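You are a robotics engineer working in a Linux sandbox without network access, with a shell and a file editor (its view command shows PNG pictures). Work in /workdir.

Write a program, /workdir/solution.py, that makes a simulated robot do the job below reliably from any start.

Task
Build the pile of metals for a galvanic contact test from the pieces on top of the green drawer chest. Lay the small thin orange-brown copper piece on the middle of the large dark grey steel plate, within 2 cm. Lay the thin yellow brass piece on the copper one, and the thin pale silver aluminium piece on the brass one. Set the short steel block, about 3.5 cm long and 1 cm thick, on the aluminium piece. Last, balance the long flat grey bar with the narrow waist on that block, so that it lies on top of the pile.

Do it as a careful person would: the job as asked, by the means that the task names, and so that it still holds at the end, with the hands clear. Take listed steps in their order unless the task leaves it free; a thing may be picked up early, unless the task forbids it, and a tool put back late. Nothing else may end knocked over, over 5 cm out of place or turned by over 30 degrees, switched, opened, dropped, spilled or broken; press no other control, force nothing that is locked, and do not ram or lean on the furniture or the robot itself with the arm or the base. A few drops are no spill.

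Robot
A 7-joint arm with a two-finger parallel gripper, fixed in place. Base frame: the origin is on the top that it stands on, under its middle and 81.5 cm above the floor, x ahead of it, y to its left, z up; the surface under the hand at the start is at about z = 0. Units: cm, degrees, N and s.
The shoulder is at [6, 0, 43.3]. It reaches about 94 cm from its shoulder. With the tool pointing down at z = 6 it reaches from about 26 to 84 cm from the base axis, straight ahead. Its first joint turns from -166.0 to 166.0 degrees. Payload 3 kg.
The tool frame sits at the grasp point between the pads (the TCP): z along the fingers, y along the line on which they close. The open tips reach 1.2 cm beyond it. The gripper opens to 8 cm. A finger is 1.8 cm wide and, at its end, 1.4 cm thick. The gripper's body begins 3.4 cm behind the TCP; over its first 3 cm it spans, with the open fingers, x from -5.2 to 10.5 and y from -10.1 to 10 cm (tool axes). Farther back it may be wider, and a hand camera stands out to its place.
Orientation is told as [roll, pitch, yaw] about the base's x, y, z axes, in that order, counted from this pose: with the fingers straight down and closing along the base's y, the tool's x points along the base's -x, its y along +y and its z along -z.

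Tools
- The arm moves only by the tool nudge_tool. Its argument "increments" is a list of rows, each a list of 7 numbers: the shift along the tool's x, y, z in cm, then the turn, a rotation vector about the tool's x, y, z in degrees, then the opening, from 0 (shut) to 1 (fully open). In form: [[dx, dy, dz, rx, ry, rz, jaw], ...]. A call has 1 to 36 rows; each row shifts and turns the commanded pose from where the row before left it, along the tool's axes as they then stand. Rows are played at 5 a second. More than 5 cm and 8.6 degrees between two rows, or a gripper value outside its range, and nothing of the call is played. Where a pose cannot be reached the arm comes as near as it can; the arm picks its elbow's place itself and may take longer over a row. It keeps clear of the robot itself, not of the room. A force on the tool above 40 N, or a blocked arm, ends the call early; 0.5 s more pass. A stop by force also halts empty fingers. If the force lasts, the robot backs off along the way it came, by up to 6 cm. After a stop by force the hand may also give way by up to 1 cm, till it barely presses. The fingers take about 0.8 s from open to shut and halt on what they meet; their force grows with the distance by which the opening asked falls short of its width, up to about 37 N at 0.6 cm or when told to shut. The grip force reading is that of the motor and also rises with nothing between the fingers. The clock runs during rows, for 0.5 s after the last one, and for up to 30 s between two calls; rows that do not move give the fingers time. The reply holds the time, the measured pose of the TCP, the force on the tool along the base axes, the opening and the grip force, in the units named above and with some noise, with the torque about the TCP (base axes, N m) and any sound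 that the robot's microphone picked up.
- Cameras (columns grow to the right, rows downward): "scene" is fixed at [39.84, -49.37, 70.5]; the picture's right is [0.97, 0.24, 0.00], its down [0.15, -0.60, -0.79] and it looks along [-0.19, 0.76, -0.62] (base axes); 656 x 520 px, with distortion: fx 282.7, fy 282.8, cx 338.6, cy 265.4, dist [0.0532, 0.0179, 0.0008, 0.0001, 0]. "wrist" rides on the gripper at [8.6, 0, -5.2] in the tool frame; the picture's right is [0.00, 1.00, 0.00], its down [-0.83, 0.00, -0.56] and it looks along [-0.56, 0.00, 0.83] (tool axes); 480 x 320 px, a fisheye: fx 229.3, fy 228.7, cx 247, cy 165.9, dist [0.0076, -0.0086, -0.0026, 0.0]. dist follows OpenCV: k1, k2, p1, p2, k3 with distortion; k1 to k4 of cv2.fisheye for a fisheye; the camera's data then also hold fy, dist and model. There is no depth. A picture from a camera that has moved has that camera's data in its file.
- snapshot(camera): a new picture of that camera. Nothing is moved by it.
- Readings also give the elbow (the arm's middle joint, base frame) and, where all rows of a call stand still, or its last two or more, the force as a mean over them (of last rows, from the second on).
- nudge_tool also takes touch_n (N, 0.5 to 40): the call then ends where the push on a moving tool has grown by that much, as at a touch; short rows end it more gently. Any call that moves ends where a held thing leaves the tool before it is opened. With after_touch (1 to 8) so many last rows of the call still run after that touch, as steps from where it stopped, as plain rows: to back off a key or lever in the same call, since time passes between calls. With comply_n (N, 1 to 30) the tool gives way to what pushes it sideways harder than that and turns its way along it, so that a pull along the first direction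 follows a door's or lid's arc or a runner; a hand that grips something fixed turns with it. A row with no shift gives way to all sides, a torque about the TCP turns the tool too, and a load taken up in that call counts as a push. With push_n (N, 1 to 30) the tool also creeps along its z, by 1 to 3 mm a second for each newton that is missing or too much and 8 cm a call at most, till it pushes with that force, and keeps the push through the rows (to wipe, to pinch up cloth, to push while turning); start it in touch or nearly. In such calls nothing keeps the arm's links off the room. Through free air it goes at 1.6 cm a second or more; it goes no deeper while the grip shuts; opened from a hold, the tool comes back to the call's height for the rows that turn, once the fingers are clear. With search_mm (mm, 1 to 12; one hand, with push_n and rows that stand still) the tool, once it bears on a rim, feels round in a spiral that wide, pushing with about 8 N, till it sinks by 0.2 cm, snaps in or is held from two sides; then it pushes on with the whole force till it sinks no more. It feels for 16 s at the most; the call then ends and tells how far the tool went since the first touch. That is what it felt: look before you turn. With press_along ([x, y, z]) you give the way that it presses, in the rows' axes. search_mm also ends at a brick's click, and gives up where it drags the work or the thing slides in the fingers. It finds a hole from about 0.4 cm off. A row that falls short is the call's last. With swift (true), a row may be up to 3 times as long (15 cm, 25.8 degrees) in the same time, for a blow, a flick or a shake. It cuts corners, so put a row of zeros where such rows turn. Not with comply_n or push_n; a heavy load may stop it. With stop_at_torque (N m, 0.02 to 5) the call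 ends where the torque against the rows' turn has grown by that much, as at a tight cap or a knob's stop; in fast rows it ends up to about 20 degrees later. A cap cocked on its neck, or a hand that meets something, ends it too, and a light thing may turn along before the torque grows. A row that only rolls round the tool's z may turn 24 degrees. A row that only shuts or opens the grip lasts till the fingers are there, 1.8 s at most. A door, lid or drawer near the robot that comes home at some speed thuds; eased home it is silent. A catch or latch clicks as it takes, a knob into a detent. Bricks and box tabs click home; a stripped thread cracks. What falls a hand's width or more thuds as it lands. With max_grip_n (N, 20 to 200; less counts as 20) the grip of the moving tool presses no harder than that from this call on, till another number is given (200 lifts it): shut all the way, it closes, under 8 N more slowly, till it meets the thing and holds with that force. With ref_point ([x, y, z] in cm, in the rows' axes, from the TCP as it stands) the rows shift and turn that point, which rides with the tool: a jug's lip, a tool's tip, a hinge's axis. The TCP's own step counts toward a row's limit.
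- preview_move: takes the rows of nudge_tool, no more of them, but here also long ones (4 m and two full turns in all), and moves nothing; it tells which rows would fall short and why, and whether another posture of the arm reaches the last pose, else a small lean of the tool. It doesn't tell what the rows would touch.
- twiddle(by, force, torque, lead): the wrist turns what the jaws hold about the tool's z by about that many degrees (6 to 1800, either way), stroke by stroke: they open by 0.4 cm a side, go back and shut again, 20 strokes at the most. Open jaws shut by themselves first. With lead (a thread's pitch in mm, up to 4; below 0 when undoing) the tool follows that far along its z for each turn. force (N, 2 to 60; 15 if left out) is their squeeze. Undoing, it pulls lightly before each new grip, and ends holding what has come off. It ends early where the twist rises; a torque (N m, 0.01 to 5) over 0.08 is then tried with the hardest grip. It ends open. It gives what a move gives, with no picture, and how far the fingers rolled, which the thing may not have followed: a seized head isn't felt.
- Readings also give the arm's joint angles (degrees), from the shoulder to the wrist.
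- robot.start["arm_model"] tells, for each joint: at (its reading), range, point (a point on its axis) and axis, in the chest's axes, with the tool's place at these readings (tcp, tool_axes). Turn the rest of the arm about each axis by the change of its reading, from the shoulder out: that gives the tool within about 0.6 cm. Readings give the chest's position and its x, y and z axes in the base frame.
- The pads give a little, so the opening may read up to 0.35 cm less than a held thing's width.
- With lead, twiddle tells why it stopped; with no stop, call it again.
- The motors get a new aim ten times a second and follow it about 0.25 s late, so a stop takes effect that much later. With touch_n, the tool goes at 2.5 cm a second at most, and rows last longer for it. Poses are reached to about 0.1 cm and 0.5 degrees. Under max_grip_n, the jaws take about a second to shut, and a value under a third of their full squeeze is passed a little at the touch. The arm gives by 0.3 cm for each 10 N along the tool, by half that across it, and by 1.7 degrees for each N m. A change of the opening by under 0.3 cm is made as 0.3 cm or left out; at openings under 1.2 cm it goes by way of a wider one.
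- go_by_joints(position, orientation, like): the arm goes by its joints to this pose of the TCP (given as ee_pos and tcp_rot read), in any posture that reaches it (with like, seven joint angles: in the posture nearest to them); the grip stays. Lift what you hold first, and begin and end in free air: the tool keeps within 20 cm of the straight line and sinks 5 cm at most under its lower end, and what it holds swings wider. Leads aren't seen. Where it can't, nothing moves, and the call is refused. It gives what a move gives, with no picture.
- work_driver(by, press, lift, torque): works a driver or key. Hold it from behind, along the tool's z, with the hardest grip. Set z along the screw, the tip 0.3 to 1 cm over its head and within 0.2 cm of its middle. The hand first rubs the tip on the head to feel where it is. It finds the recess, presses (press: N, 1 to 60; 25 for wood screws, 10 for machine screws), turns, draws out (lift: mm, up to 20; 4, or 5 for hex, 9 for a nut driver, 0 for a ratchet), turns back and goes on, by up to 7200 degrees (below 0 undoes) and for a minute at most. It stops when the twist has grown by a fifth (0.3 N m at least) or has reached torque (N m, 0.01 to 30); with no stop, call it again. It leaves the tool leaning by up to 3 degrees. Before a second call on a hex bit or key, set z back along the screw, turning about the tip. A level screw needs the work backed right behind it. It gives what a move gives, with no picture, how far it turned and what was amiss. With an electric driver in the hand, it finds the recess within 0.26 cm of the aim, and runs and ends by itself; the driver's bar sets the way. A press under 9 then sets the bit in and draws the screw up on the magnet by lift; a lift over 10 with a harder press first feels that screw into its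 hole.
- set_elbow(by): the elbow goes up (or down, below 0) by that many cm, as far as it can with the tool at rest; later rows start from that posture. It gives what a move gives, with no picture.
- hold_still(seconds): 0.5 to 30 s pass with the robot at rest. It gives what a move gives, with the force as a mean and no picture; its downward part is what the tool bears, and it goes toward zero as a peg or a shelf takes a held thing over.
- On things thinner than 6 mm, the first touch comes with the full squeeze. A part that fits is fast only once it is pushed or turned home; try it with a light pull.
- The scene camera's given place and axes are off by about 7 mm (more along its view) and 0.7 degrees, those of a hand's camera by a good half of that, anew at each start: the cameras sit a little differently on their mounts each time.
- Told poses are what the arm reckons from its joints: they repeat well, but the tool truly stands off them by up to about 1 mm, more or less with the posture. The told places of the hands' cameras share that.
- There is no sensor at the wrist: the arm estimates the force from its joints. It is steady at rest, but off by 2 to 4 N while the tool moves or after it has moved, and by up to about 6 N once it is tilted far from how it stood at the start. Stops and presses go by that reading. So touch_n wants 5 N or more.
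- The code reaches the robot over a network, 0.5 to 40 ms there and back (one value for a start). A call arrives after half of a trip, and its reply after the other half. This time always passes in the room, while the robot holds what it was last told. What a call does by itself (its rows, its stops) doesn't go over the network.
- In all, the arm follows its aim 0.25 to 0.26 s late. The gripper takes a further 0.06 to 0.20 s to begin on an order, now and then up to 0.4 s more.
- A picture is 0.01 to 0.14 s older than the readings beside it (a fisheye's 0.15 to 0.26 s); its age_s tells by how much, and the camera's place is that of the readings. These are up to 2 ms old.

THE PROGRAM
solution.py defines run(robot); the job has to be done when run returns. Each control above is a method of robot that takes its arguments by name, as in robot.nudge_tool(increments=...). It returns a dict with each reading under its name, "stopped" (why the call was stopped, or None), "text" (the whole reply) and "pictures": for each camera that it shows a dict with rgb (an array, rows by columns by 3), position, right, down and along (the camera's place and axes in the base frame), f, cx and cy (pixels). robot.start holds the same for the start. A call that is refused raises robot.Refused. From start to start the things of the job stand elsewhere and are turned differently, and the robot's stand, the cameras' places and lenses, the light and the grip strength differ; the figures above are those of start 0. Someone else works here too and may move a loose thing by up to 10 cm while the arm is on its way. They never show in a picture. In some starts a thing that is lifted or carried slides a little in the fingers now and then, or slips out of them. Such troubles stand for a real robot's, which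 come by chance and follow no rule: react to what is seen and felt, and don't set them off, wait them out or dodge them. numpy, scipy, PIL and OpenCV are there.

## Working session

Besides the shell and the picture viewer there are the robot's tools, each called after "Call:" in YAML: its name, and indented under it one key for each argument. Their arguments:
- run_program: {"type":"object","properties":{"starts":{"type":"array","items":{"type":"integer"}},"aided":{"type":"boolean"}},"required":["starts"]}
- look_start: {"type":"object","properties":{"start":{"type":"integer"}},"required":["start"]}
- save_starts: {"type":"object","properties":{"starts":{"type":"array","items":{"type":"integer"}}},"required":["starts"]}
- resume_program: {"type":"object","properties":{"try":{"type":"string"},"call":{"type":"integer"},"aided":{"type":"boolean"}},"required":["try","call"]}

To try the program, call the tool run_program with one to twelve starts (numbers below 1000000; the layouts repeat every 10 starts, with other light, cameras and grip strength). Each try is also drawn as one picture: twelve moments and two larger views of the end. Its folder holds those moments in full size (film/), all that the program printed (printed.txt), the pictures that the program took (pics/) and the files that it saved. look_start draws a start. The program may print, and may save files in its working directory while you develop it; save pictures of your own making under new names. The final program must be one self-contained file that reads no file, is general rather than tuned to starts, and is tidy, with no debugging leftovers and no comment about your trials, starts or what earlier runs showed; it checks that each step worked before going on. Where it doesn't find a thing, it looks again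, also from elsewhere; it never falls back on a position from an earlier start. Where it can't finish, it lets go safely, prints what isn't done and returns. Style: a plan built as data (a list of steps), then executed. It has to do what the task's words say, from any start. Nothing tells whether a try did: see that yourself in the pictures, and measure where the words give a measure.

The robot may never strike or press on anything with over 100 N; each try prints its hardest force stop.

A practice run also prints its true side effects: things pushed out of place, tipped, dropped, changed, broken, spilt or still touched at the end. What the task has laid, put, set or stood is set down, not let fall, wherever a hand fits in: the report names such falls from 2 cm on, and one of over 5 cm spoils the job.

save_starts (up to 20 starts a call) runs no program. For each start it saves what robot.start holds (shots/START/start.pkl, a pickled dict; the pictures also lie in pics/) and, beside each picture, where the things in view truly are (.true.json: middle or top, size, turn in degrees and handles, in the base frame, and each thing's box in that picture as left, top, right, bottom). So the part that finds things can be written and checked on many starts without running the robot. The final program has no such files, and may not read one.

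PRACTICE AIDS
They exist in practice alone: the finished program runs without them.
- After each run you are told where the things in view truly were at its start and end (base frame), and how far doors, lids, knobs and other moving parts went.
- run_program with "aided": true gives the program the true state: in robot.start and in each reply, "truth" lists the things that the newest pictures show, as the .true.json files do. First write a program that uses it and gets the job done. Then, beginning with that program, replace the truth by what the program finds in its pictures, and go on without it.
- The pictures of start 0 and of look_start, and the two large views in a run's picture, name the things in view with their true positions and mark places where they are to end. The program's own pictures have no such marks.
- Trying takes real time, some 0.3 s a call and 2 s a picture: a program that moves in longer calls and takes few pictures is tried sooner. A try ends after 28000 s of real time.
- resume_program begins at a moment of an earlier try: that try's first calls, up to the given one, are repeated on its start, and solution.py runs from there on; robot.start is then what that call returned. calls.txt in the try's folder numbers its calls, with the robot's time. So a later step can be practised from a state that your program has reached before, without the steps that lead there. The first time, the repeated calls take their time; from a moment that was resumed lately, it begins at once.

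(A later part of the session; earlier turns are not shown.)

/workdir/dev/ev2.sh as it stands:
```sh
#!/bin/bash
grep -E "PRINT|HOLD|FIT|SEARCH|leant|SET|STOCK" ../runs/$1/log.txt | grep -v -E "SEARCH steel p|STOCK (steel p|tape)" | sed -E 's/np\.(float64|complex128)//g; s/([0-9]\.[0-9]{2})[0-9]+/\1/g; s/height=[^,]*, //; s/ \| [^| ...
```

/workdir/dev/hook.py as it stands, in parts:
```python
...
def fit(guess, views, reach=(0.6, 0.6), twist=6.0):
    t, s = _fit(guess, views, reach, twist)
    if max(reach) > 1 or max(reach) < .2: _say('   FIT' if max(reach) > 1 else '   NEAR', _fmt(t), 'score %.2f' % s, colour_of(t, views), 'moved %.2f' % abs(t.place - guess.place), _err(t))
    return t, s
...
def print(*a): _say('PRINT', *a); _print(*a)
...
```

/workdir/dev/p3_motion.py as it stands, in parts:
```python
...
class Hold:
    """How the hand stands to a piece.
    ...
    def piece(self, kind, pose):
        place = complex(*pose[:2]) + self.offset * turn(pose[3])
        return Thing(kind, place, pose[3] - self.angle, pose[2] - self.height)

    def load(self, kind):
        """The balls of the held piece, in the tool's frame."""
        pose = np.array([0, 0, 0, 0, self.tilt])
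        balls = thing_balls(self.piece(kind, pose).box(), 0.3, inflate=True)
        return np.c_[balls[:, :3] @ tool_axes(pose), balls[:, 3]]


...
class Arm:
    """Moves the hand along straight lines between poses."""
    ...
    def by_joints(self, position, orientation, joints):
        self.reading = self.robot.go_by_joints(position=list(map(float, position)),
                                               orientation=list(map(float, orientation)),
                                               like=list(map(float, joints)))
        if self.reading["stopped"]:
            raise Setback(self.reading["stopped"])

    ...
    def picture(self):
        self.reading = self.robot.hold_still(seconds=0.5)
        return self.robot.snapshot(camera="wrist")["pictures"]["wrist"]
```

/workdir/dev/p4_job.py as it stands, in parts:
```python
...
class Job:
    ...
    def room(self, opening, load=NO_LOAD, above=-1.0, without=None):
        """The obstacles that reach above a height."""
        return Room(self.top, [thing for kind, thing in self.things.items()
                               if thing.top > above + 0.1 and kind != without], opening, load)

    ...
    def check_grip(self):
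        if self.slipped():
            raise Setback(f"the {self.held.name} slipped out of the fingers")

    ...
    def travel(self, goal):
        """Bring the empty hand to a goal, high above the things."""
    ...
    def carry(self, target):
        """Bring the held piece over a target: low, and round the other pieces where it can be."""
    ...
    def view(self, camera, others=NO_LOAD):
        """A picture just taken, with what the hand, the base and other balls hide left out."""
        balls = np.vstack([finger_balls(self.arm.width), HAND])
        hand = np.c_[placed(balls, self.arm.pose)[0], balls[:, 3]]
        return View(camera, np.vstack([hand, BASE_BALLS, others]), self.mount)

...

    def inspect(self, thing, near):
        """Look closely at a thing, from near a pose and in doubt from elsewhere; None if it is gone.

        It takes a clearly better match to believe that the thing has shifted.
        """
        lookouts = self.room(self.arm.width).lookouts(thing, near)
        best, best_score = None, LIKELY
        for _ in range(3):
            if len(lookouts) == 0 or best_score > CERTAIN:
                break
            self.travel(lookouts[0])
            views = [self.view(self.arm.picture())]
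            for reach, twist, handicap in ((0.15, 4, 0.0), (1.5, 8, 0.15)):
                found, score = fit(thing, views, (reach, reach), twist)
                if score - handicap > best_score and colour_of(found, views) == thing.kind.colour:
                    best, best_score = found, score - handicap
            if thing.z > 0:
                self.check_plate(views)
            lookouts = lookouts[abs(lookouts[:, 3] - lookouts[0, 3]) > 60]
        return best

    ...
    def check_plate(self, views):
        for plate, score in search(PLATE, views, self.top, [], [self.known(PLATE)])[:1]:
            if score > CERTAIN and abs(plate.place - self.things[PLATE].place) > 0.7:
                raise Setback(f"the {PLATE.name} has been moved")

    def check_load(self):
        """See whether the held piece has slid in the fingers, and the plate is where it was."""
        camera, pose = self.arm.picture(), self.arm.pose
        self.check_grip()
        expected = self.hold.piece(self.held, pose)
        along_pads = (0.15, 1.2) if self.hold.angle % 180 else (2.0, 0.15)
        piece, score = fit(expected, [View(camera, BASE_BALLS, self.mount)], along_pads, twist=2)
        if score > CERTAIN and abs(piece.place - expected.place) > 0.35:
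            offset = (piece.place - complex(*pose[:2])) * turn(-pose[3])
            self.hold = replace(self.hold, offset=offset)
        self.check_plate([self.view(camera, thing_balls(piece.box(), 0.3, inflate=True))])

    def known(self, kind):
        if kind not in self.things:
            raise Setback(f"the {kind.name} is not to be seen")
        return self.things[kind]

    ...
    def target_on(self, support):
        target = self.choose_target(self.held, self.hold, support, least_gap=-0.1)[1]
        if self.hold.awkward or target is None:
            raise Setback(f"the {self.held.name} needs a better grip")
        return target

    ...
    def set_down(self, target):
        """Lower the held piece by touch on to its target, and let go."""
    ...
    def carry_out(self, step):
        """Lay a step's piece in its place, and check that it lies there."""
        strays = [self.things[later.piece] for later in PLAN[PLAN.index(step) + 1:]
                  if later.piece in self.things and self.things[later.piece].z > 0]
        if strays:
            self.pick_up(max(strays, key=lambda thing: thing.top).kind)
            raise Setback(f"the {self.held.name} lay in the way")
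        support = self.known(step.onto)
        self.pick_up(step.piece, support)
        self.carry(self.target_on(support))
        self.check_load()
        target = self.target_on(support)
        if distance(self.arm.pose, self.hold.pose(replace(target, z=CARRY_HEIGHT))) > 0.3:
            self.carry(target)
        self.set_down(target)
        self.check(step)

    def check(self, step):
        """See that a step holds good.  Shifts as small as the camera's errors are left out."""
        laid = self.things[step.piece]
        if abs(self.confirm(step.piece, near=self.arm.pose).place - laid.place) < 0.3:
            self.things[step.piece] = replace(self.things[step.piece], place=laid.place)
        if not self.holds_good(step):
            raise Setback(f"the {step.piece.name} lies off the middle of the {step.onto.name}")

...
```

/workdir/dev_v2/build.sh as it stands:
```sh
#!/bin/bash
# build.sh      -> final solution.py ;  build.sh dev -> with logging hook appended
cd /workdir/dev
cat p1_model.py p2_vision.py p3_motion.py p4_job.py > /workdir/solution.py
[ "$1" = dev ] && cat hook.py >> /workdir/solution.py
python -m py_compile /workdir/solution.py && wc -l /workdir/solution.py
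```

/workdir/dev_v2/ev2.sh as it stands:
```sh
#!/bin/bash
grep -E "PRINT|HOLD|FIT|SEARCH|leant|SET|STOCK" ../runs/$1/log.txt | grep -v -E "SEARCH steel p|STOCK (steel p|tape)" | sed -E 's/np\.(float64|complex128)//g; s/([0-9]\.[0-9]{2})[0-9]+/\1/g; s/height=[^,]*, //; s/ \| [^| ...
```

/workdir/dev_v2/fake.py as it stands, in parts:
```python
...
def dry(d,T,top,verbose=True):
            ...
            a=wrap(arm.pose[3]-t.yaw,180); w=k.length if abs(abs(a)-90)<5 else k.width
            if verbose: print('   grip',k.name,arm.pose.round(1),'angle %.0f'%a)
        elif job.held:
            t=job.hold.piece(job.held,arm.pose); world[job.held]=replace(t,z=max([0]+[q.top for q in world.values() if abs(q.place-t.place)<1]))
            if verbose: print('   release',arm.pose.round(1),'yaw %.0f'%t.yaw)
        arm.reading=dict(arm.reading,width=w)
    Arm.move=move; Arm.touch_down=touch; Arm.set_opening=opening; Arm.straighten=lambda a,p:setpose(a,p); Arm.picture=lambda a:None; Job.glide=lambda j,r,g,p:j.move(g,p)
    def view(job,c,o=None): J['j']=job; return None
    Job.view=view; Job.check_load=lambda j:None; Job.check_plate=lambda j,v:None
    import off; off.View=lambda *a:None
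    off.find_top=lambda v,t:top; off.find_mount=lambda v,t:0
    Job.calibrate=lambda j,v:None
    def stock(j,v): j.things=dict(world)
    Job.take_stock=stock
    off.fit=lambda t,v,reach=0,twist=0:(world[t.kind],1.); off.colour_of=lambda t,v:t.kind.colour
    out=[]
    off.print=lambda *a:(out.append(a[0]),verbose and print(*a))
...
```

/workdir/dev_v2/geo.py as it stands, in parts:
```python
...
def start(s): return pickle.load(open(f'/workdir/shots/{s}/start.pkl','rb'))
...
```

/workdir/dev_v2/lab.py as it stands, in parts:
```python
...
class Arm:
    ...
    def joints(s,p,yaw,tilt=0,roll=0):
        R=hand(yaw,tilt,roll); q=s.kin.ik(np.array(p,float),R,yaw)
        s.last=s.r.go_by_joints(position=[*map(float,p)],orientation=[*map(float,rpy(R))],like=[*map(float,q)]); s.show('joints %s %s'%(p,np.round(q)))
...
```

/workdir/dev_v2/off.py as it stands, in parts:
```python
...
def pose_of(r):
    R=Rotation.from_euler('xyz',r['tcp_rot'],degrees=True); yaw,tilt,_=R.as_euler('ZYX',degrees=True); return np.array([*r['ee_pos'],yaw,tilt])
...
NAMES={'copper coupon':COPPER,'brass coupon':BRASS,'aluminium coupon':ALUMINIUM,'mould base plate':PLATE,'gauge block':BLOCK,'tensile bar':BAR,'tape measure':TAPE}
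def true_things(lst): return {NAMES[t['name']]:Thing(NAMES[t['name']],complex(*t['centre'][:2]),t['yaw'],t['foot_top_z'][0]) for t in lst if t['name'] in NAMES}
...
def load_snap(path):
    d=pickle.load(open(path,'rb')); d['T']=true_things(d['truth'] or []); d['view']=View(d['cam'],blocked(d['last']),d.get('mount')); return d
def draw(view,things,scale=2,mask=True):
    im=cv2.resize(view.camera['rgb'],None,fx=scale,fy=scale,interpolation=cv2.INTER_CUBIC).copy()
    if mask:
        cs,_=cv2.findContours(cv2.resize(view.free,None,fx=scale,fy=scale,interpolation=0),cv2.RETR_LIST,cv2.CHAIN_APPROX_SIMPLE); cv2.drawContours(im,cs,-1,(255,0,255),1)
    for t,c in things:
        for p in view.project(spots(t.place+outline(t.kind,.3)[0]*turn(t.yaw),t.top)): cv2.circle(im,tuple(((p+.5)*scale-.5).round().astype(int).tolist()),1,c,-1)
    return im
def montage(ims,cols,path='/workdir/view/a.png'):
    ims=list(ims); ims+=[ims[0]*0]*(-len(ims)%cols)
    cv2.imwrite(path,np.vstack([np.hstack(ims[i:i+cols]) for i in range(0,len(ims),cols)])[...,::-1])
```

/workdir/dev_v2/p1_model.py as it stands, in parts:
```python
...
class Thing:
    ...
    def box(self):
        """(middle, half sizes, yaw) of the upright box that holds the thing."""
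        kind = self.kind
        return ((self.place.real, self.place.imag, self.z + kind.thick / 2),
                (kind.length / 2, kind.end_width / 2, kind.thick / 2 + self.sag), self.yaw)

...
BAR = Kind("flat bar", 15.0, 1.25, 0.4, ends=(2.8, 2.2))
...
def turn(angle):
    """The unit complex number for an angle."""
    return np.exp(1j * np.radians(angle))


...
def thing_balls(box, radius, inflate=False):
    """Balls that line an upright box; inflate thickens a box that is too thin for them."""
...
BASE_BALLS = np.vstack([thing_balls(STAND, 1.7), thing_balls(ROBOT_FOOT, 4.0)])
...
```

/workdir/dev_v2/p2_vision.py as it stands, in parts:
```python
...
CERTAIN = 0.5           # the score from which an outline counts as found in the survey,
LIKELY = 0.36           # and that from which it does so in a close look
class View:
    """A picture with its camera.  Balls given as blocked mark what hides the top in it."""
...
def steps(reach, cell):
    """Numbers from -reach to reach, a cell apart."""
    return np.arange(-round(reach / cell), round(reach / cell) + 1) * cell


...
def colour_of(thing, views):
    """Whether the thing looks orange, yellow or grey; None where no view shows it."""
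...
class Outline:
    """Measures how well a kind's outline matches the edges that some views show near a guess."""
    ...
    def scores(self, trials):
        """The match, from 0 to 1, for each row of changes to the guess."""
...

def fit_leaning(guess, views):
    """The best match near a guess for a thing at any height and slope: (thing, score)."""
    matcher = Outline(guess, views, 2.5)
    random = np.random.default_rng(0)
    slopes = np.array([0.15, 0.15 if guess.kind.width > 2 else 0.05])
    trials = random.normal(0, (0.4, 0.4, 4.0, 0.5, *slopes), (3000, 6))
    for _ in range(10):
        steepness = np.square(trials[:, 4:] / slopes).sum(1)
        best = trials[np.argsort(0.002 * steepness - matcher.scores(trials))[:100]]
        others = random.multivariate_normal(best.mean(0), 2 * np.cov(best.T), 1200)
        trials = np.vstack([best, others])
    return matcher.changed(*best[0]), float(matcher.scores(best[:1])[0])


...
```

```bash
cd /workdir/dev; ./ev2.sh 026_start203 | tail -22
```

```text
   FIT alumini(29.58 9.91 y-16.6 z1.40) score 0.81 grey moved 0.06 
PRINT The aluminium piece lies on the brass piece.
HOLD steel block angle=0, tilt=0, offset=(0.87+0j), opening=(3.4), awkward=False) [0. 0. 3. 0. 0.]
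   FIT steel b(49.88 24.83 y44.3 z0.00) score 0.80 grey moved 0.09 
HOLD steel block angle=0, tilt=0, offset=(0.87+0j), opening=(3.4), awkward=False) [0. 0. 3. 0. 0.]
   FIT steel b(29.45 9.96 y163.7 z3.64) score 0.65 grey moved 0.16 
SET steel b(29.58 9.85 y163.4 z1.70)
   FIT steel b(29.43 9.85 y162.0 z1.70) score 0.56 grey moved 0.15 
PRINT The steel block lies on the aluminium piece.
HOLD flat bar angle=0, tilt=0, offset=(0j), opening=(3.25), awkward=False) [0. 0. 3. 0. 0.]
   FIT flat ba(60.93 18.56 y36.7 z0.00) score 0.74 grey moved 0.09 
HOLD flat bar angle=0, tilt=0, offset=(0j), opening=(3.25), awkward=False) [0. 0. 3. 0. 0.]
   FIT flat ba(30.10 9.80 y-18.1 z3.59) score 0.54 grey moved 0.49 
SET flat ba(29.58 9.85 y162.0 z2.70)
   FIT flat ba(30.03 9.87 y162.4 z2.70) score 0.65 grey moved 0.45 
PRINT The flat bar lies on the steel block.
   SEARCH flat ba(30.15 9.80 y162.4 z2.70) 0.61 0.7s
STOCK copper (29.57 9.77 y-17.1 z0.80) 
STOCK brass p(29.58 9.85 y-16.6 z1.10) 
STOCK alumini(29.58 9.85 y-16.6 z1.40) 
STOCK steel b(29.58 9.85 y162.0 z1.70) 
STOCK flat ba(30.15 9.80 y162.4 z2.70) 
```

```bash
cd /workdir/dev; grep -n -B12 -A10 "SET flat" ../runs/026_start203/log.txt | sed -E 's/np\.(float64|complex128)//g; s/([0-9]\.[0-9]{2})[0-9]+/\1/g' | cut -c1-200 | grep -v miss
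```

```text
348-274 nudge 4  [60.91, 18.47, 1.73] [0.2, -0.1, 36.7] F [2.9, 1.7, 0.3] w 3.28 0.1 [18, 51, 0, 111, 0, 17, -18] wall 7.3  t 571.0  
349-275 nudge 10 touch [60.88, 18.49, 1.3] [-0.3, -0.3, 36.7] F [3.3, 2.7, 2.0] w 3.28 0.0 [19, 52, 0, 111, 0, 16, -18] wall 7.3  t 572.7 stopped in row 6: the force on the tool changed by as much as 
350-276 nudge 1  [60.87, 18.49, 1.42] [0.2, -0.1, 36.7] F [2.6, 1.2, 0.5] w 3.28 0.1 [18, 52, 0, 111, 0, 17, -18] wall 7.3  t 573.4  
351-277 nudge 2  [60.87, 18.49, 1.41] [0.2, -0.1, 36.7] F [2.4, 1.2, 0.4] w 1.1 41.9 [18, 52, 0, 111, 0, 17, -18] wall 7.3  t 574.5  
352-278 nudge 2  [60.96, 18.62, 1.62] [0.2, -0.1, 36.7] F [3.1, 0.8, -0.8] w 1.1 42.1 [18, 52, 0, 111, 0, 17, -18] wall 7.2  t 575.4  
353-279 nudge 4  [60.92, 18.52, 4.26] [-0.3, 0.2, 36.6] F [2.4, 0.1, -0.6] w 1.1 42.4 [19, 47, 0, 114, 0, 19, -18] wall 7.2  t 576.7  
354-280 nudge 15  [33.7, 8.21, 4.87] [0.3, 0.1, -27.3] F [2.6, 0.3, -1.1] w 1.1 42.3 [6, 36, 15, 163, 25, -20, 21] wall 13.8  t 581.4  
355-281 nudge 3  [29.59, 9.89, 4.99] [-0.2, -0.2, -17.9] F [2.6, -0.2, -0.1] w 1.1 41.7 [10, 37, 16, 168, 24, -26, 19] wall 13.0  t 582.5  
356-283 snapshot
357-   FIT flat ba(30.10 9.80 y-18.1 z3.59) score 0.54 grey moved 0.49 
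358-   SEARCH steel p(29.47 9.77 y162.7 z0.00) 0.63 0.0s
359-284 nudge 26  [29.99, 9.73, 5.02] [0.0, 0.1, 161.6] F [2.0, 0.7, 1.2] w 1.1 42.5 [44, 40, -27, 165, -39, -28, -103] wall 7.1  t 590.5  
360:SET flat ba(29.58 9.85 y162.0 z2.70) Hold(angle=0, tilt=0, offset=(0.48+0.06j), height=(1.41), span=(1.25), opening=(3.25), awkward=False) [ 30.06   9.76   4.11 162.04   0.  ]
361-285 nudge 1  [30.09, 9.75, 4.68] [0.0, 0.1, 162.1] F [1.6, 1.1, 0.4] w 1.1 42.5 [44, 41, -27, 165, -39, -28, -104] wall 6.9  t 591.2  
362-286 nudge 12 touch [30.14, 9.8, 4.12] [0.0, 0.1, 162.1] F [1.5, 0.2, 0.8] w 1.1 41.3 [44, 43, -26, 164, -38, -29, -103] wall 6.4  t 593.7 stopped in row 10: the force on the tool changed by as muc
363-287 nudge 1  [30.14, 9.77, 4.15] [0.0, 0.1, 162.1] F [1.7, 0.3, -0.9] w 1.1 42.1 [44, 43, -26, 164, -38, -29, -104] wall 6.5  t 594.4  
364-288 nudge 2  [30.14, 9.77, 4.15] [0.0, 0.1, 162.6] F [1.5, 0.5, -0.7] w 3.19 0.0 [44, 43, -27, 164, -38, -29, -104] wall 6.4  t 595.5  
365-289 nudge 6  [30.05, 9.75, 7.15] [-0.1, 0.1, 162.6] F [3.8, 1.5, -0.6] w 3.19 0.0 [44, 34, -29, 168, -42, -24, -104] wall 9.1  t 597.2  
366-290 nudge 2  [33.45, 8.69, 12.82] [0.0, -0.2, 162.3] F [3.3, -0.4, -0.2] w 3.19 0.0 [10, 14, -6, 168, -53, -2, -105] wall 22.2  t 598.6  
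367-292 snapshot
368-   NEAR flat ba(29.94 9.90 y162.4 z2.70) score 0.59 grey moved 0.36 
369-   FIT flat ba(30.03 9.87 y162.4 z2.70) score 0.65 grey moved 0.45 
370-   SEARCH steel p(29.59 9.78 y162.7 z0.00) 0.42 | steel p(29.58 9.78 y162.9 z0.00) 0.42 | steel p(30.30 9.56 y162.9 z0.00) 0.29 0.7s
```

```bash
cd /workdir/dev; cat > u1.py <<'EOF'
from off import *
d=load_snap('/workdir/runs/026_start203/snap283.pkl')
pose=pose_of(d['last']); hold=Hold(**d['hold']); t=hold.piece(BAR,pose)
v=View(d['cam'],BASE_BALLS,d['mount'])
f,s=fit(t,[v],(2,.15),2); print(t,f,s)
m=Outline(t,[v],2)
for a in np.arange(-1,1.01,.1): 
    tr=np.array([[a,c,w] for c in np.arange(-.3,.31,.05) for w in np.arange(-2,2.1,.5)]); print('%.1f %.2f'%(a,m.scores(tr).max()),end=' | ')
montage([draw(v,[(t,(0,255,0)),(f,(255,0,0))],scale=2.5)],1)
EOF
python u1.py
```

```text
Thing(kind=Kind(name='flat bar', length=15.0, width=1.25, thick=0.4, colour='grey', ends=(2.8, 2.2)), place=np.complex128(29.62+9.89j), yaw=np.float64(-17.900000000000006), z=np.float64(3.59), slope=0j) Thing(kind=Kind(name='flat bar', length=15.0, width=1.25, thick=0.4, colour='grey', ends=(2.8, 2.2)), place=np.complex128(30.098004379867184+9.80099612721348j), yaw=np.float64(-18.077777777777783), z=np.float64(3.59), slope=np.complex128(0j)) 0.542097806930542
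-1.0 0.26 | -0.9 0.29 | -0.8 0.31 | -0.7 0.34 | -0.6 0.34 | -0.5 0.36 | -0.4 0.35 | -0.3 0.40 | -0.2 0.42 | -0.1 0.40 | -0.0 0.48 | 0.1 0.49 | 0.2 0.40 | 0.3 0.42 | 0.4 0.49 | 0.5 0.50 | 0.6 0.45 | 0.7 0.42 | 0.8 0.39 | 0.9 0.36 | 1.0 0.35 | 
```

View /workdir/view/a.png

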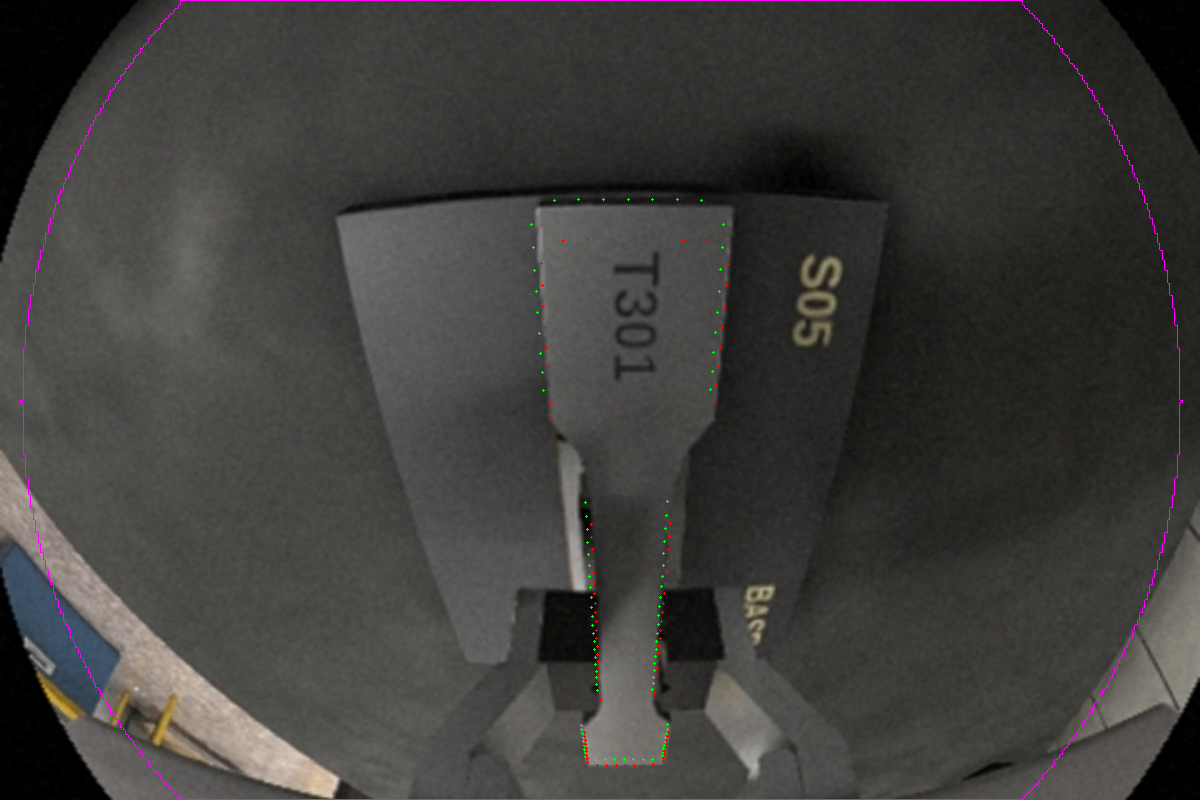

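```bash
cd /workdir/dev; cat > u3.py <<'EOF'
from off import *
KINDS={k.name:k for k in NAMES.values()}
rows=[]
for f in sorted(glob.glob('/workdir/runs/0*/snap*.pkl')):
    if int(f.split('/')[3][:3])<9: continue
    try: d=pickle.load(open(f,'rb'))
    except Exception as e: continue
    if not d.get('held') or d['last']['width']<.5: continue
    try: hold=Hold(**d['hold'])
    except Exception: continue
    kind=KINDS[d['held']]; pose=pose_of(d['last']); t=hold.piece(kind,pose)
    v=View(d['cam'],BASE_BALLS,d['mount']); reach=(0.15,1.2) if hold.angle%180 else (2.,.15)
    h=turn(-pose[3]); a,s=fit(t,[v],reach,2)
    b,s2=max((fit(replace(t,z=t.z+r),[v],reach,2) for r in steps(.3,.1)),key=lambda m:m[1])
    T=true_things(d['truth'] or []).get(kind); tr=((T.place-t.place)*h).real if T else np.nan
    rows.append((f.split('/')[3]+'/'+f[-7:-4],kind.name[:7],hold.angle,hold.tilt,tr,((a.place-t.place)*h).real,s,((b.place-t.place)*h).real,s2,b.z-t.z))
pickle.dump(rows,open('/tmp/inhand.pkl','wb'))
for r in rows:
    if abs(r[4])>.25 or abs(r[5])>.28 or abs(r[7])>.28: print('%s %-7s a%3d t%3d true %5.2f | old %5.2f %.2f | new %5.2f %.2f dz %.1f'%r)
R=np.array([r[4:] for r in rows]); k=~np.isnan(R[:,0]); print(len(R),k.sum(),'rms old',np.std((R[:,1]-R[:,0])[k]),'new',np.std((R[:,3]-R[:,0])[k]), 'scores',np.percentile(R[:,2],[5,25,50]),np.percentile(R[:,4],[5,25,50]))
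EOF
time python u3.py
```

```text
011_start1/204 steel b a  0 t-16 true  0.02 | old  0.30 0.58 | new  0.30 0.58 dz 0.0
011_start3/045 copper  a  0 t  0 true -0.06 | old  0.14 0.44 | new -0.34 0.58 dz 0.3
011_start3/075 brass p a  0 t  0 true -0.11 | old  0.03 0.64 | new -0.31 0.65 dz 0.2
011_start3/133 steel b a180 t  8 true -0.10 | old  0.08 0.51 | new -0.34 0.54 dz 0.3
015_start108/107 alumini a270 t  8 true   nan | old  0.22 0.68 | new  0.31 0.73 dz -0.1
017_start3/213 steel b a  0 t  0 true   nan | old  0.02 0.66 | new  0.40 0.71 dz -0.2
017_start3/239 flat ba a180 t  0 true   nan | old  0.40 0.55 | new  0.00 0.71 dz 0.2
019_start6/475 steel b a  0 t  0 true   nan | old  0.17 0.43 | new  0.31 0.44 dz -0.1
020_start201/144 steel b a  0 t-16 true   nan | old  0.02 0.41 | new  0.54 0.47 dz -0.2
020_start204/454 alumini a  0 t -8 true   nan | old -0.03 0.43 | new -0.30 0.44 dz 0.1
020_start204/501 steel b a 90 t-16 true   nan | old  0.09 0.24 | new  0.40 0.31 dz -0.1
020_start205/072 copper  a  0 t  0 true   nan | old  0.11 0.51 | new -0.48 0.52 dz 0.3
020_start207/290 steel b a  0 t  0 true   nan | old -0.05 0.47 | new  0.50 0.58 dz -0.3
020_start208/187 steel b a  0 t  0 true   nan | old  0.11 0.56 | new  0.42 0.65 dz -0.2
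020_start209/120 alumini a270 t 16 true   nan | old -0.12 0.52 | new -0.36 0.54 dz 0.3
026_start203/283 flat ba a  0 t  0 true   nan | old  0.48 0.54 | new  0.00 0.71 dz 0.2
82 12 rms old 0.10072398666603948 new 0.18681474700603576 scores [0.42851653 0.54305017 0.61067116] [0.44222337 0.56266297 0.63964888]
real	0m14.310s
user	0m8.309s
sys	0m1.723s
```

```bash
cd /workdir/dev; cat p1_model.py p2_vision.py p3_motion.py p4_job.py > /workdir/solution.py; cat >> /workdir/solution.py <<'EOF'

def run(robot):
    arm = Arm(robot); arm.opening = 0
    def show(tag):
        r = arm.reading
        print(tag, r['ee_pos'], np.round(r['joint angles']).tolist(), r['elbow'], 'swivel %.0f' % arm.swivel, r['width'], (r['stopped'] or '')[:60])
    show('start')
    for by in (0.5, 2, -0.3, -0.3, -1, 3, -1, 3):
        try:
            arm.reading = robot.set_elbow(by=by); show(by)
        except robot.Refused as e: print(by, e)
    print(arm.reading['text'][-300:])
EOF
```

```text
(no output)
```

Call:
resume_program:
  try: "020_start204"
  call: 119
  aided: true

```text
start 204: the program ran to its end; ended at 163 s after 8 calls; force stops 0; side effects: copper coupon is still touched; picture: runs/027_start204/film.png
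truly, at the start (base frame, cm): copper coupon middle [37.6, -11.2, 0.2], turned -90.0 degrees; mould base plate middle [43.6, 20.9, 0.4], turned -147.0 degrees; brass coupon middle [29.0, -15.6, 0.2], turned 134.0 degrees; aluminium coupon middle [26.9, -1.6, 0.2], turned 146.0 degrees; gauge block middle [27.0, 22.1, 0.5], turned -166.0 degrees; tensile bar middle [51.5, -4.9, 0.2], turned 161.0 degrees; tape measure middle [41.1, -4.7, 3.3], turned 164.0 degrees; specimen archive drawer A2 middle [60.6, -4.9, -11.1], slid to 0.0 (shut 0.0, open 33.5); specimen archive drawer A4 middle [60.6, -4.9, -22.5], slid to 0.0 (shut 0.0, open 33.5)
truly, at the end (base frame, cm): copper coupon middle [38.5, 14.7, 3.5], turned -75.0 degrees; mould base plate middle [43.6, 20.9, 0.4], turned -147.0 degrees; brass coupon middle [29.0, -15.6, 0.2], turned 134.0 degrees; aluminium coupon middle [26.9, -1.6, 0.2], turned 146.0 degrees; gauge block middle [27.0, 22.1, 0.5], turned -166.0 degrees; tensile bar middle [51.5, -4.9, 0.2], turned 161.0 degrees; tape measure middle [41.1, -4.7, 3.3], turned 164.0 degrees; specimen archive drawer A2 middle [60.6, -4.9, -11.1], slid to 0.0 (shut 0.0, open 33.5); specimen archive drawer A1 middle [11.4, -4.8, -11.1], slid to 0.0 (shut 0.0, open 33.5); specimen archive drawer A4 middle [60.6, -4.9, -22.5], slid to 0.0 (shut 0.0, open 33.5); specimen archive drawer A3 middle [11.4, -4.8, -22.5], slid to 0.0 (shut 0.0, open 33.5)
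truly, parts that move: specimen archive drawer A2 slides from 0 (shut) to 335 (open) mm: 0 at the start, 0 to 0 on the way, 0 at the end; specimen archive drawer A4 slides from 0 (shut) to 335 (open) mm: 0 at the start, 0 to 0 on the way, 0 at the end; specimen archive drawer A1 slides from 0 (shut) to 335 (open) mm: 0 at the start, 0 to 0 on the way, 0 at the end; specimen archive drawer A3 slides from 0 (shut) to 335 (open) mm: 0 at the start, 0 to 0 on the way, 0 at the end; specimen archive drawer A6 slides from 0 (shut) to 335 (open) mm: 0 at the start, 0 to 0 on the way, 0 at the end; specimen archive drawer A5 slides from 0 (shut) to 335 (open) mm: 0 at the start, 0 to 0 on the way, 0 at the end
start [38.8, 13.42, 4.69] [21.0, 35.0, 3.0, 155.0, 9.0, -10.0, -90.0] [28.9, 9.39, 64.59] swivel -7 2.38 
0.5 [38.78, 13.41, 4.68] [21.0, 35.0, 3.0, 155.0, 9.0, -10.0, -90.0] [29.0, 9.3, 64.62] swivel -7 2.38 
2 [38.78, 13.41, 4.68] [21.0, 35.0, 3.0, 155.0, 9.0, -10.0, -90.0] [28.9, 9.31, 64.6] swivel -7 2.38 
-0.3 [38.79, 13.41, 4.69] [21.0, 35.0, 3.0, 155.0, 9.0, -10.0, -90.0] [28.99, 9.29, 64.61] swivel -7 2.38 
-0.3 [38.79, 13.41, 4.69] [21.0, 35.0, 3.0, 155.0, 9.0, -10.0, -90.0] [28.99, 9.29, 64.61] swivel -7 2.38 
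-1 [38.79, 13.38, 4.66] [19.0, 36.0, 13.0, 150.0, 54.0, -9.0, -129.0] [29.2, 10.09, 64.0] swivel -46 2.38 
3 [38.78, 13.41, 4.66] [20.0, 35.0, 7.0, 154.0, 25.0, -10.0, -104.0] [29.0, 9.4, 64.41] swivel -21 2.38 
-1 [38.77, 13.38, 4.64] [20.0, 36.0, 13.0, 149.0, 59.0, -9.0, -133.0] [29.19, 10.3, 63.89] swivel -50 2.38 
3 [38.8, 13.41, 4.66] [19.0, 35.0, 9.0, 153.0, 31.0, -10.0, -109.0] [29.08, 9.49, 64.4] swivel -26 2.38 
wrist_torque: [-0.11, 0.08, 0.02]
width: 2.38
grip_force: 29.1
joint angles: [19.4, 35.3, 8.9, 153.1, 30.6, -9.8, -108.8]
elbow: [29.08, 9.49, 64.4]
out of reach, approached as far as the arm can: row 1
chest position: [0.01, 0.0, 43.3]
chest axes: [[1.0, 0.0, 0.0], [0.0, 1.0, 0.0], [0.0, 0.0, 1.0]]
```

```bash
cd /workdir/dev; python - <<'EOF'
import pickle,numpy as np
d=pickle.load(open('/workdir/shots/4/start.pkl','rb')); m=d['arm_model']
print({k:np.round(np.array(v,dtype=float),2).tolist() for k,v in m.items()})
open('/tmp/model.py','w').write('MODEL=%r\n'%{k:np.array(v,dtype=float).tolist() for k,v in m.items()})
EOF
cat p1_model.py p2_vision.py p3_motion.py p4_job.py /tmp/model.py > /workdir/solution.py; cat >> /workdir/solution.py <<'EOF'

def moved_tool(model, joints):
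    marks = np.array(model['tcp']) + np.vstack([np.zeros(3), 20 * np.eye(3)])
    for at, point, axis, angle in reversed(list(zip(model['at'], model['point'], model['axis'], joints))):
        axis = np.array(axis) / np.linalg.norm(axis)
        marks = point + Rotation.from_rotvec(axis * (angle - at), degrees=True).apply(marks - point)
    return marks.ravel()

def swung(model, joints, angle):
    marks = moved_tool(model, joints)
    return least_squares(lambda q: np.append(moved_tool(model, q) - marks, 0.1 * (q[6] - joints[6] - angle)), joints).x

def run(robot):
    arm = Arm(robot); arm.opening = 0
    def show(tag):
        r = arm.reading
        print(tag, r['ee_pos'], np.round(r['joint angles']).tolist(), r['elbow'], 'swivel %.0f' % arm.swivel, r['width'], r['clock'], (r['stopped'] or '')[:60])
    show('start')
    for by in (20, 20, 15, -55, 45, -10):
        q = swung(MODEL, np.array(arm.reading['joint angles']), by); print(by, q.round())
        try:
            arm.by_joints(arm.reading["ee_pos"], arm.reading["tcp_rot"], q); show(by)
        except robot.Refused as e: print(by, e)
EOF
```

```text
{'at': [-47.14, 0.99, -0.67, 149.76, 0.03, 29.23, -47.84], 'range': [[-164.0, 164.0], [-99.0, 99.0], [-164.0, 164.0], [6.0, 174.0], [-164.0, 164.0], [-33.0, 179.0], [-209.0, 119.0]], 'point': [[6.0, 0.0, 0.0], [6.0, 0.0, 0.0], [6.37, -0.4, 31.6], [11.91, -6.51, 31.46], [29.34, -25.75, 1.98], [29.34, -25.75, 1.98], [35.25, -32.28, -8.72]], 'axis': [[0.0, 0.0, 1.0], [0.73, 0.68, 0.0], [0.01, -0.01, 1.0], [0.74, 0.67, -0.0], [0.33, -0.36, -0.87], [0.74, 0.67, 0.0], [0.0, -0.0, -1.0]], 'slides': [0.0, 0.0, 0.0, 0.0, 0.0, 0.0, 0.0], 'tcp': [35.25, -32.28, -18.72], 'tool_axes': [[-1.0, -0.0, -0.0], [-0.0, 1.0, -0.0], [0.0, -0.0, -1.0]]}
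```

Call:
resume_program:
  try: "020_start204"
  call: 119
  aided: true

```text
start 204: the program ran to its end; ended at 163 s after 6 calls; force stops 0; side effects: copper coupon is still touched; picture: runs/028_start204/film.png
truly, at the start (base frame, cm): copper coupon middle [37.6, -11.2, 0.2], turned -90.0 degrees; mould base plate middle [43.6, 20.9, 0.4], turned -147.0 degrees; brass coupon middle [29.0, -15.6, 0.2], turned 134.0 degrees; aluminium coupon middle [26.9, -1.6, 0.2], turned 146.0 degrees; gauge block middle [27.0, 22.1, 0.5], turned -166.0 degrees; tensile bar middle [51.5, -4.9, 0.2], turned 161.0 degrees; tape measure middle [41.1, -4.7, 3.3], turned 164.0 degrees; specimen archive drawer A2 middle [60.6, -4.9, -11.1], slid to 0.0 (shut 0.0, open 33.5); specimen archive drawer A4 middle [60.6, -4.9, -22.5], slid to 0.0 (shut 0.0, open 33.5)
truly, at the end (base frame, cm): copper coupon middle [38.6, 14.7, 3.2], turned -75.0 degrees; mould base plate middle [43.6, 20.9, 0.4], turned -147.0 degrees; brass coupon middle [29.0, -15.6, 0.2], turned 134.0 degrees; aluminium coupon middle [26.9, -1.6, 0.2], turned 146.0 degrees; gauge block middle [27.0, 22.1, 0.5], turned -166.0 degrees; tensile bar middle [51.5, -4.9, 0.2], turned 161.0 degrees; tape measure middle [41.1, -4.7, 3.3], turned 164.0 degrees; specimen archive drawer A2 middle [60.6, -4.9, -11.1], slid to 0.0 (shut 0.0, open 33.5); specimen archive drawer A1 middle [11.4, -4.8, -11.1], slid to 0.0 (shut 0.0, open 33.5); specimen archive drawer A4 middle [60.6, -4.9, -22.5], slid to 0.0 (shut 0.0, open 33.5); specimen archive drawer A3 middle [11.4, -4.8, -22.5], slid to 0.0 (shut 0.0, open 33.5)
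truly, parts that move: specimen archive drawer A2 slides from 0 (shut) to 335 (open) mm: 0 at the start, 0 to 0 on the way, 0 at the end; specimen archive drawer A4 slides from 0 (shut) to 335 (open) mm: 0 at the start, 0 to 0 on the way, 0 at the end; specimen archive drawer A1 slides from 0 (shut) to 335 (open) mm: 0 at the start, 0 to 0 on the way, 0 at the end; specimen archive drawer A3 slides from 0 (shut) to 335 (open) mm: 0 at the start, 0 to 0 on the way, 0 at the end
start [38.8, 13.42, 4.69] [21.0, 35.0, 3.0, 155.0, 9.0, -10.0, -90.0] [28.9, 9.39, 64.59] swivel -7 2.38 154.0 
20 [ 23.  35.  -4. 154. -15. -10. -70.]
20 [38.87, 13.45, 4.64] [21.0, 35.0, 3.0, 154.0, 9.0, -10.0, -90.0] [28.98, 9.4, 64.5] swivel -7 2.38 155.4 
20 [ 23.  35.  -4. 154. -15. -10. -70.]
20 [38.87, 13.45, 4.62] [21.0, 35.0, 3.0, 154.0, 9.0, -10.0, -90.0] [28.98, 9.4, 64.5] swivel -7 2.38 156.8 
15 [ 23.  35.  -3. 154. -10. -10. -75.]
15 [38.89, 13.44, 4.59] [21.0, 35.0, 3.0, 154.0, 9.0, -10.0, -90.0] [28.98, 9.4, 64.5] swivel -7 2.38 158.0 
-55 [  22.   37.   12.  146.   72.   -7. -145.]
-55 [38.86, 13.46, 4.59] [23.0, 37.0, 11.0, 146.0, 73.0, -7.0, -145.0] [28.69, 11.51, 63.7] swivel -62 2.38 160.2 
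45 [  20.   35.    6.  154.   21.   -9. -100.]
45 [38.82, 13.42, 4.56] [20.0, 35.0, 8.0, 153.0, 28.0, -9.0, -107.0] [29.1, 9.5, 64.3] swivel -24 2.38 162.2 
-10 [  19.   36.   11.  152.   40.   -9. -117.]
-10 [38.83, 13.41, 4.57] [20.0, 35.0, 8.0, 153.0, 29.0, -9.0, -107.0] [29.1, 9.5, 64.3] swivel -24 2.38 163.2
```

```bash
cd /workdir/dev; python - <<'EOF'
s=open('p2_vision.py').read()
s=s.replace('''def fit_leaning(guess, views):''','''def refit(thing, views, reach, twist):
    """The best match for a known thing; it takes a clearly better one to believe in a shift."""
    shifted, score = fit(thing, views, reach, twist)
    return max(fit(thing, views, (0.15, 0.15), min(twist, 4)), (shifted, score - 0.15),
               key=lambda match: match[1])


def fit_leaning(guess, views):''')
open('p2_vision.py','w').write(s)
s=open('p4_job.py').read()
old=s[s.index("    def inspect(self, thing, near):"):s.index("            if thing.z > 0:\n                self.check_plate")]
new='''    def inspect(self, thing, near):
        """A close look at a thing, from near a pose and in doubt from elsewhere; None if gone."""
        lookouts = self.room(self.arm.width).lookouts(thing, near)
        best, best_score = None, LIKELY
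        for _ in range(3):
            if len(lookouts) == 0 or best_score > CERTAIN:
                break
            self.travel(lookouts[0])
            views = [self.view(self.arm.picture())]
            found, score = refit(thing, views, (1.5, 1.5), twist=8)
            if score > best_score and colour_of(found, views) == thing.kind.colour:
                best, best_score = found, score
'''
s=s.replace(old,new)
old=s[s.index("    def check_load(self):"):s.index("    def known(self, kind):")]
new='''    def load_slid(self):
        """Whether the held piece has slid in the fingers; the hold is brought up to date.

        The same picture has to show the plate where it was.
        """
        camera, pose = self.arm.picture(), self.arm.pose
        self.check_grip()
        expected = self.hold.piece(self.held, pose)
        along_pads = (0.15, 1.2) if self.hold.angle % 180 else (2.0, 0.15)
        piece, score = refit(expected, [View(camera, BASE_BALLS, self.mount)], along_pads, twist=2)
        slid = score > LIKELY and abs(piece.place - expected.place) > 0.35
        if slid:
            offset = (piece.place - complex(*pose[:2])) * turn(-pose[3])
            self.hold = replace(self.hold, offset=offset)
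        self.check_plate([self.view(camera, thing_balls(piece.box(), 0.3, inflate=True))])
        return slid

'''
s=s.replace(old,new)
old=s[s.index("        self.carry(self.target_on(support))\n"):s.index("        self.set_down(target)\n        self.check(step)")]
new='''        target = self.target_on(support)
        self.carry(target)
        if self.load_slid():
            target = self.target_on(support)
            self.carry(target)
'''
s=s.replace(old,new)
open('p4_job.py','w').write(s)
s=open('fake.py').read().replace("Job.check_load=lambda j:None","Job.load_slid=lambda j:False"); open('fake.py','w').write(s)
EOF
python fake.py 0 0 4 5; ./build.sh dev
```

```text
== start 0
(116, 9.686820983886719)
== start 4
(96, 8.588146448135376)
== start 5
(110, 9.304494857788086)
1539 /workdir/solution.py
```

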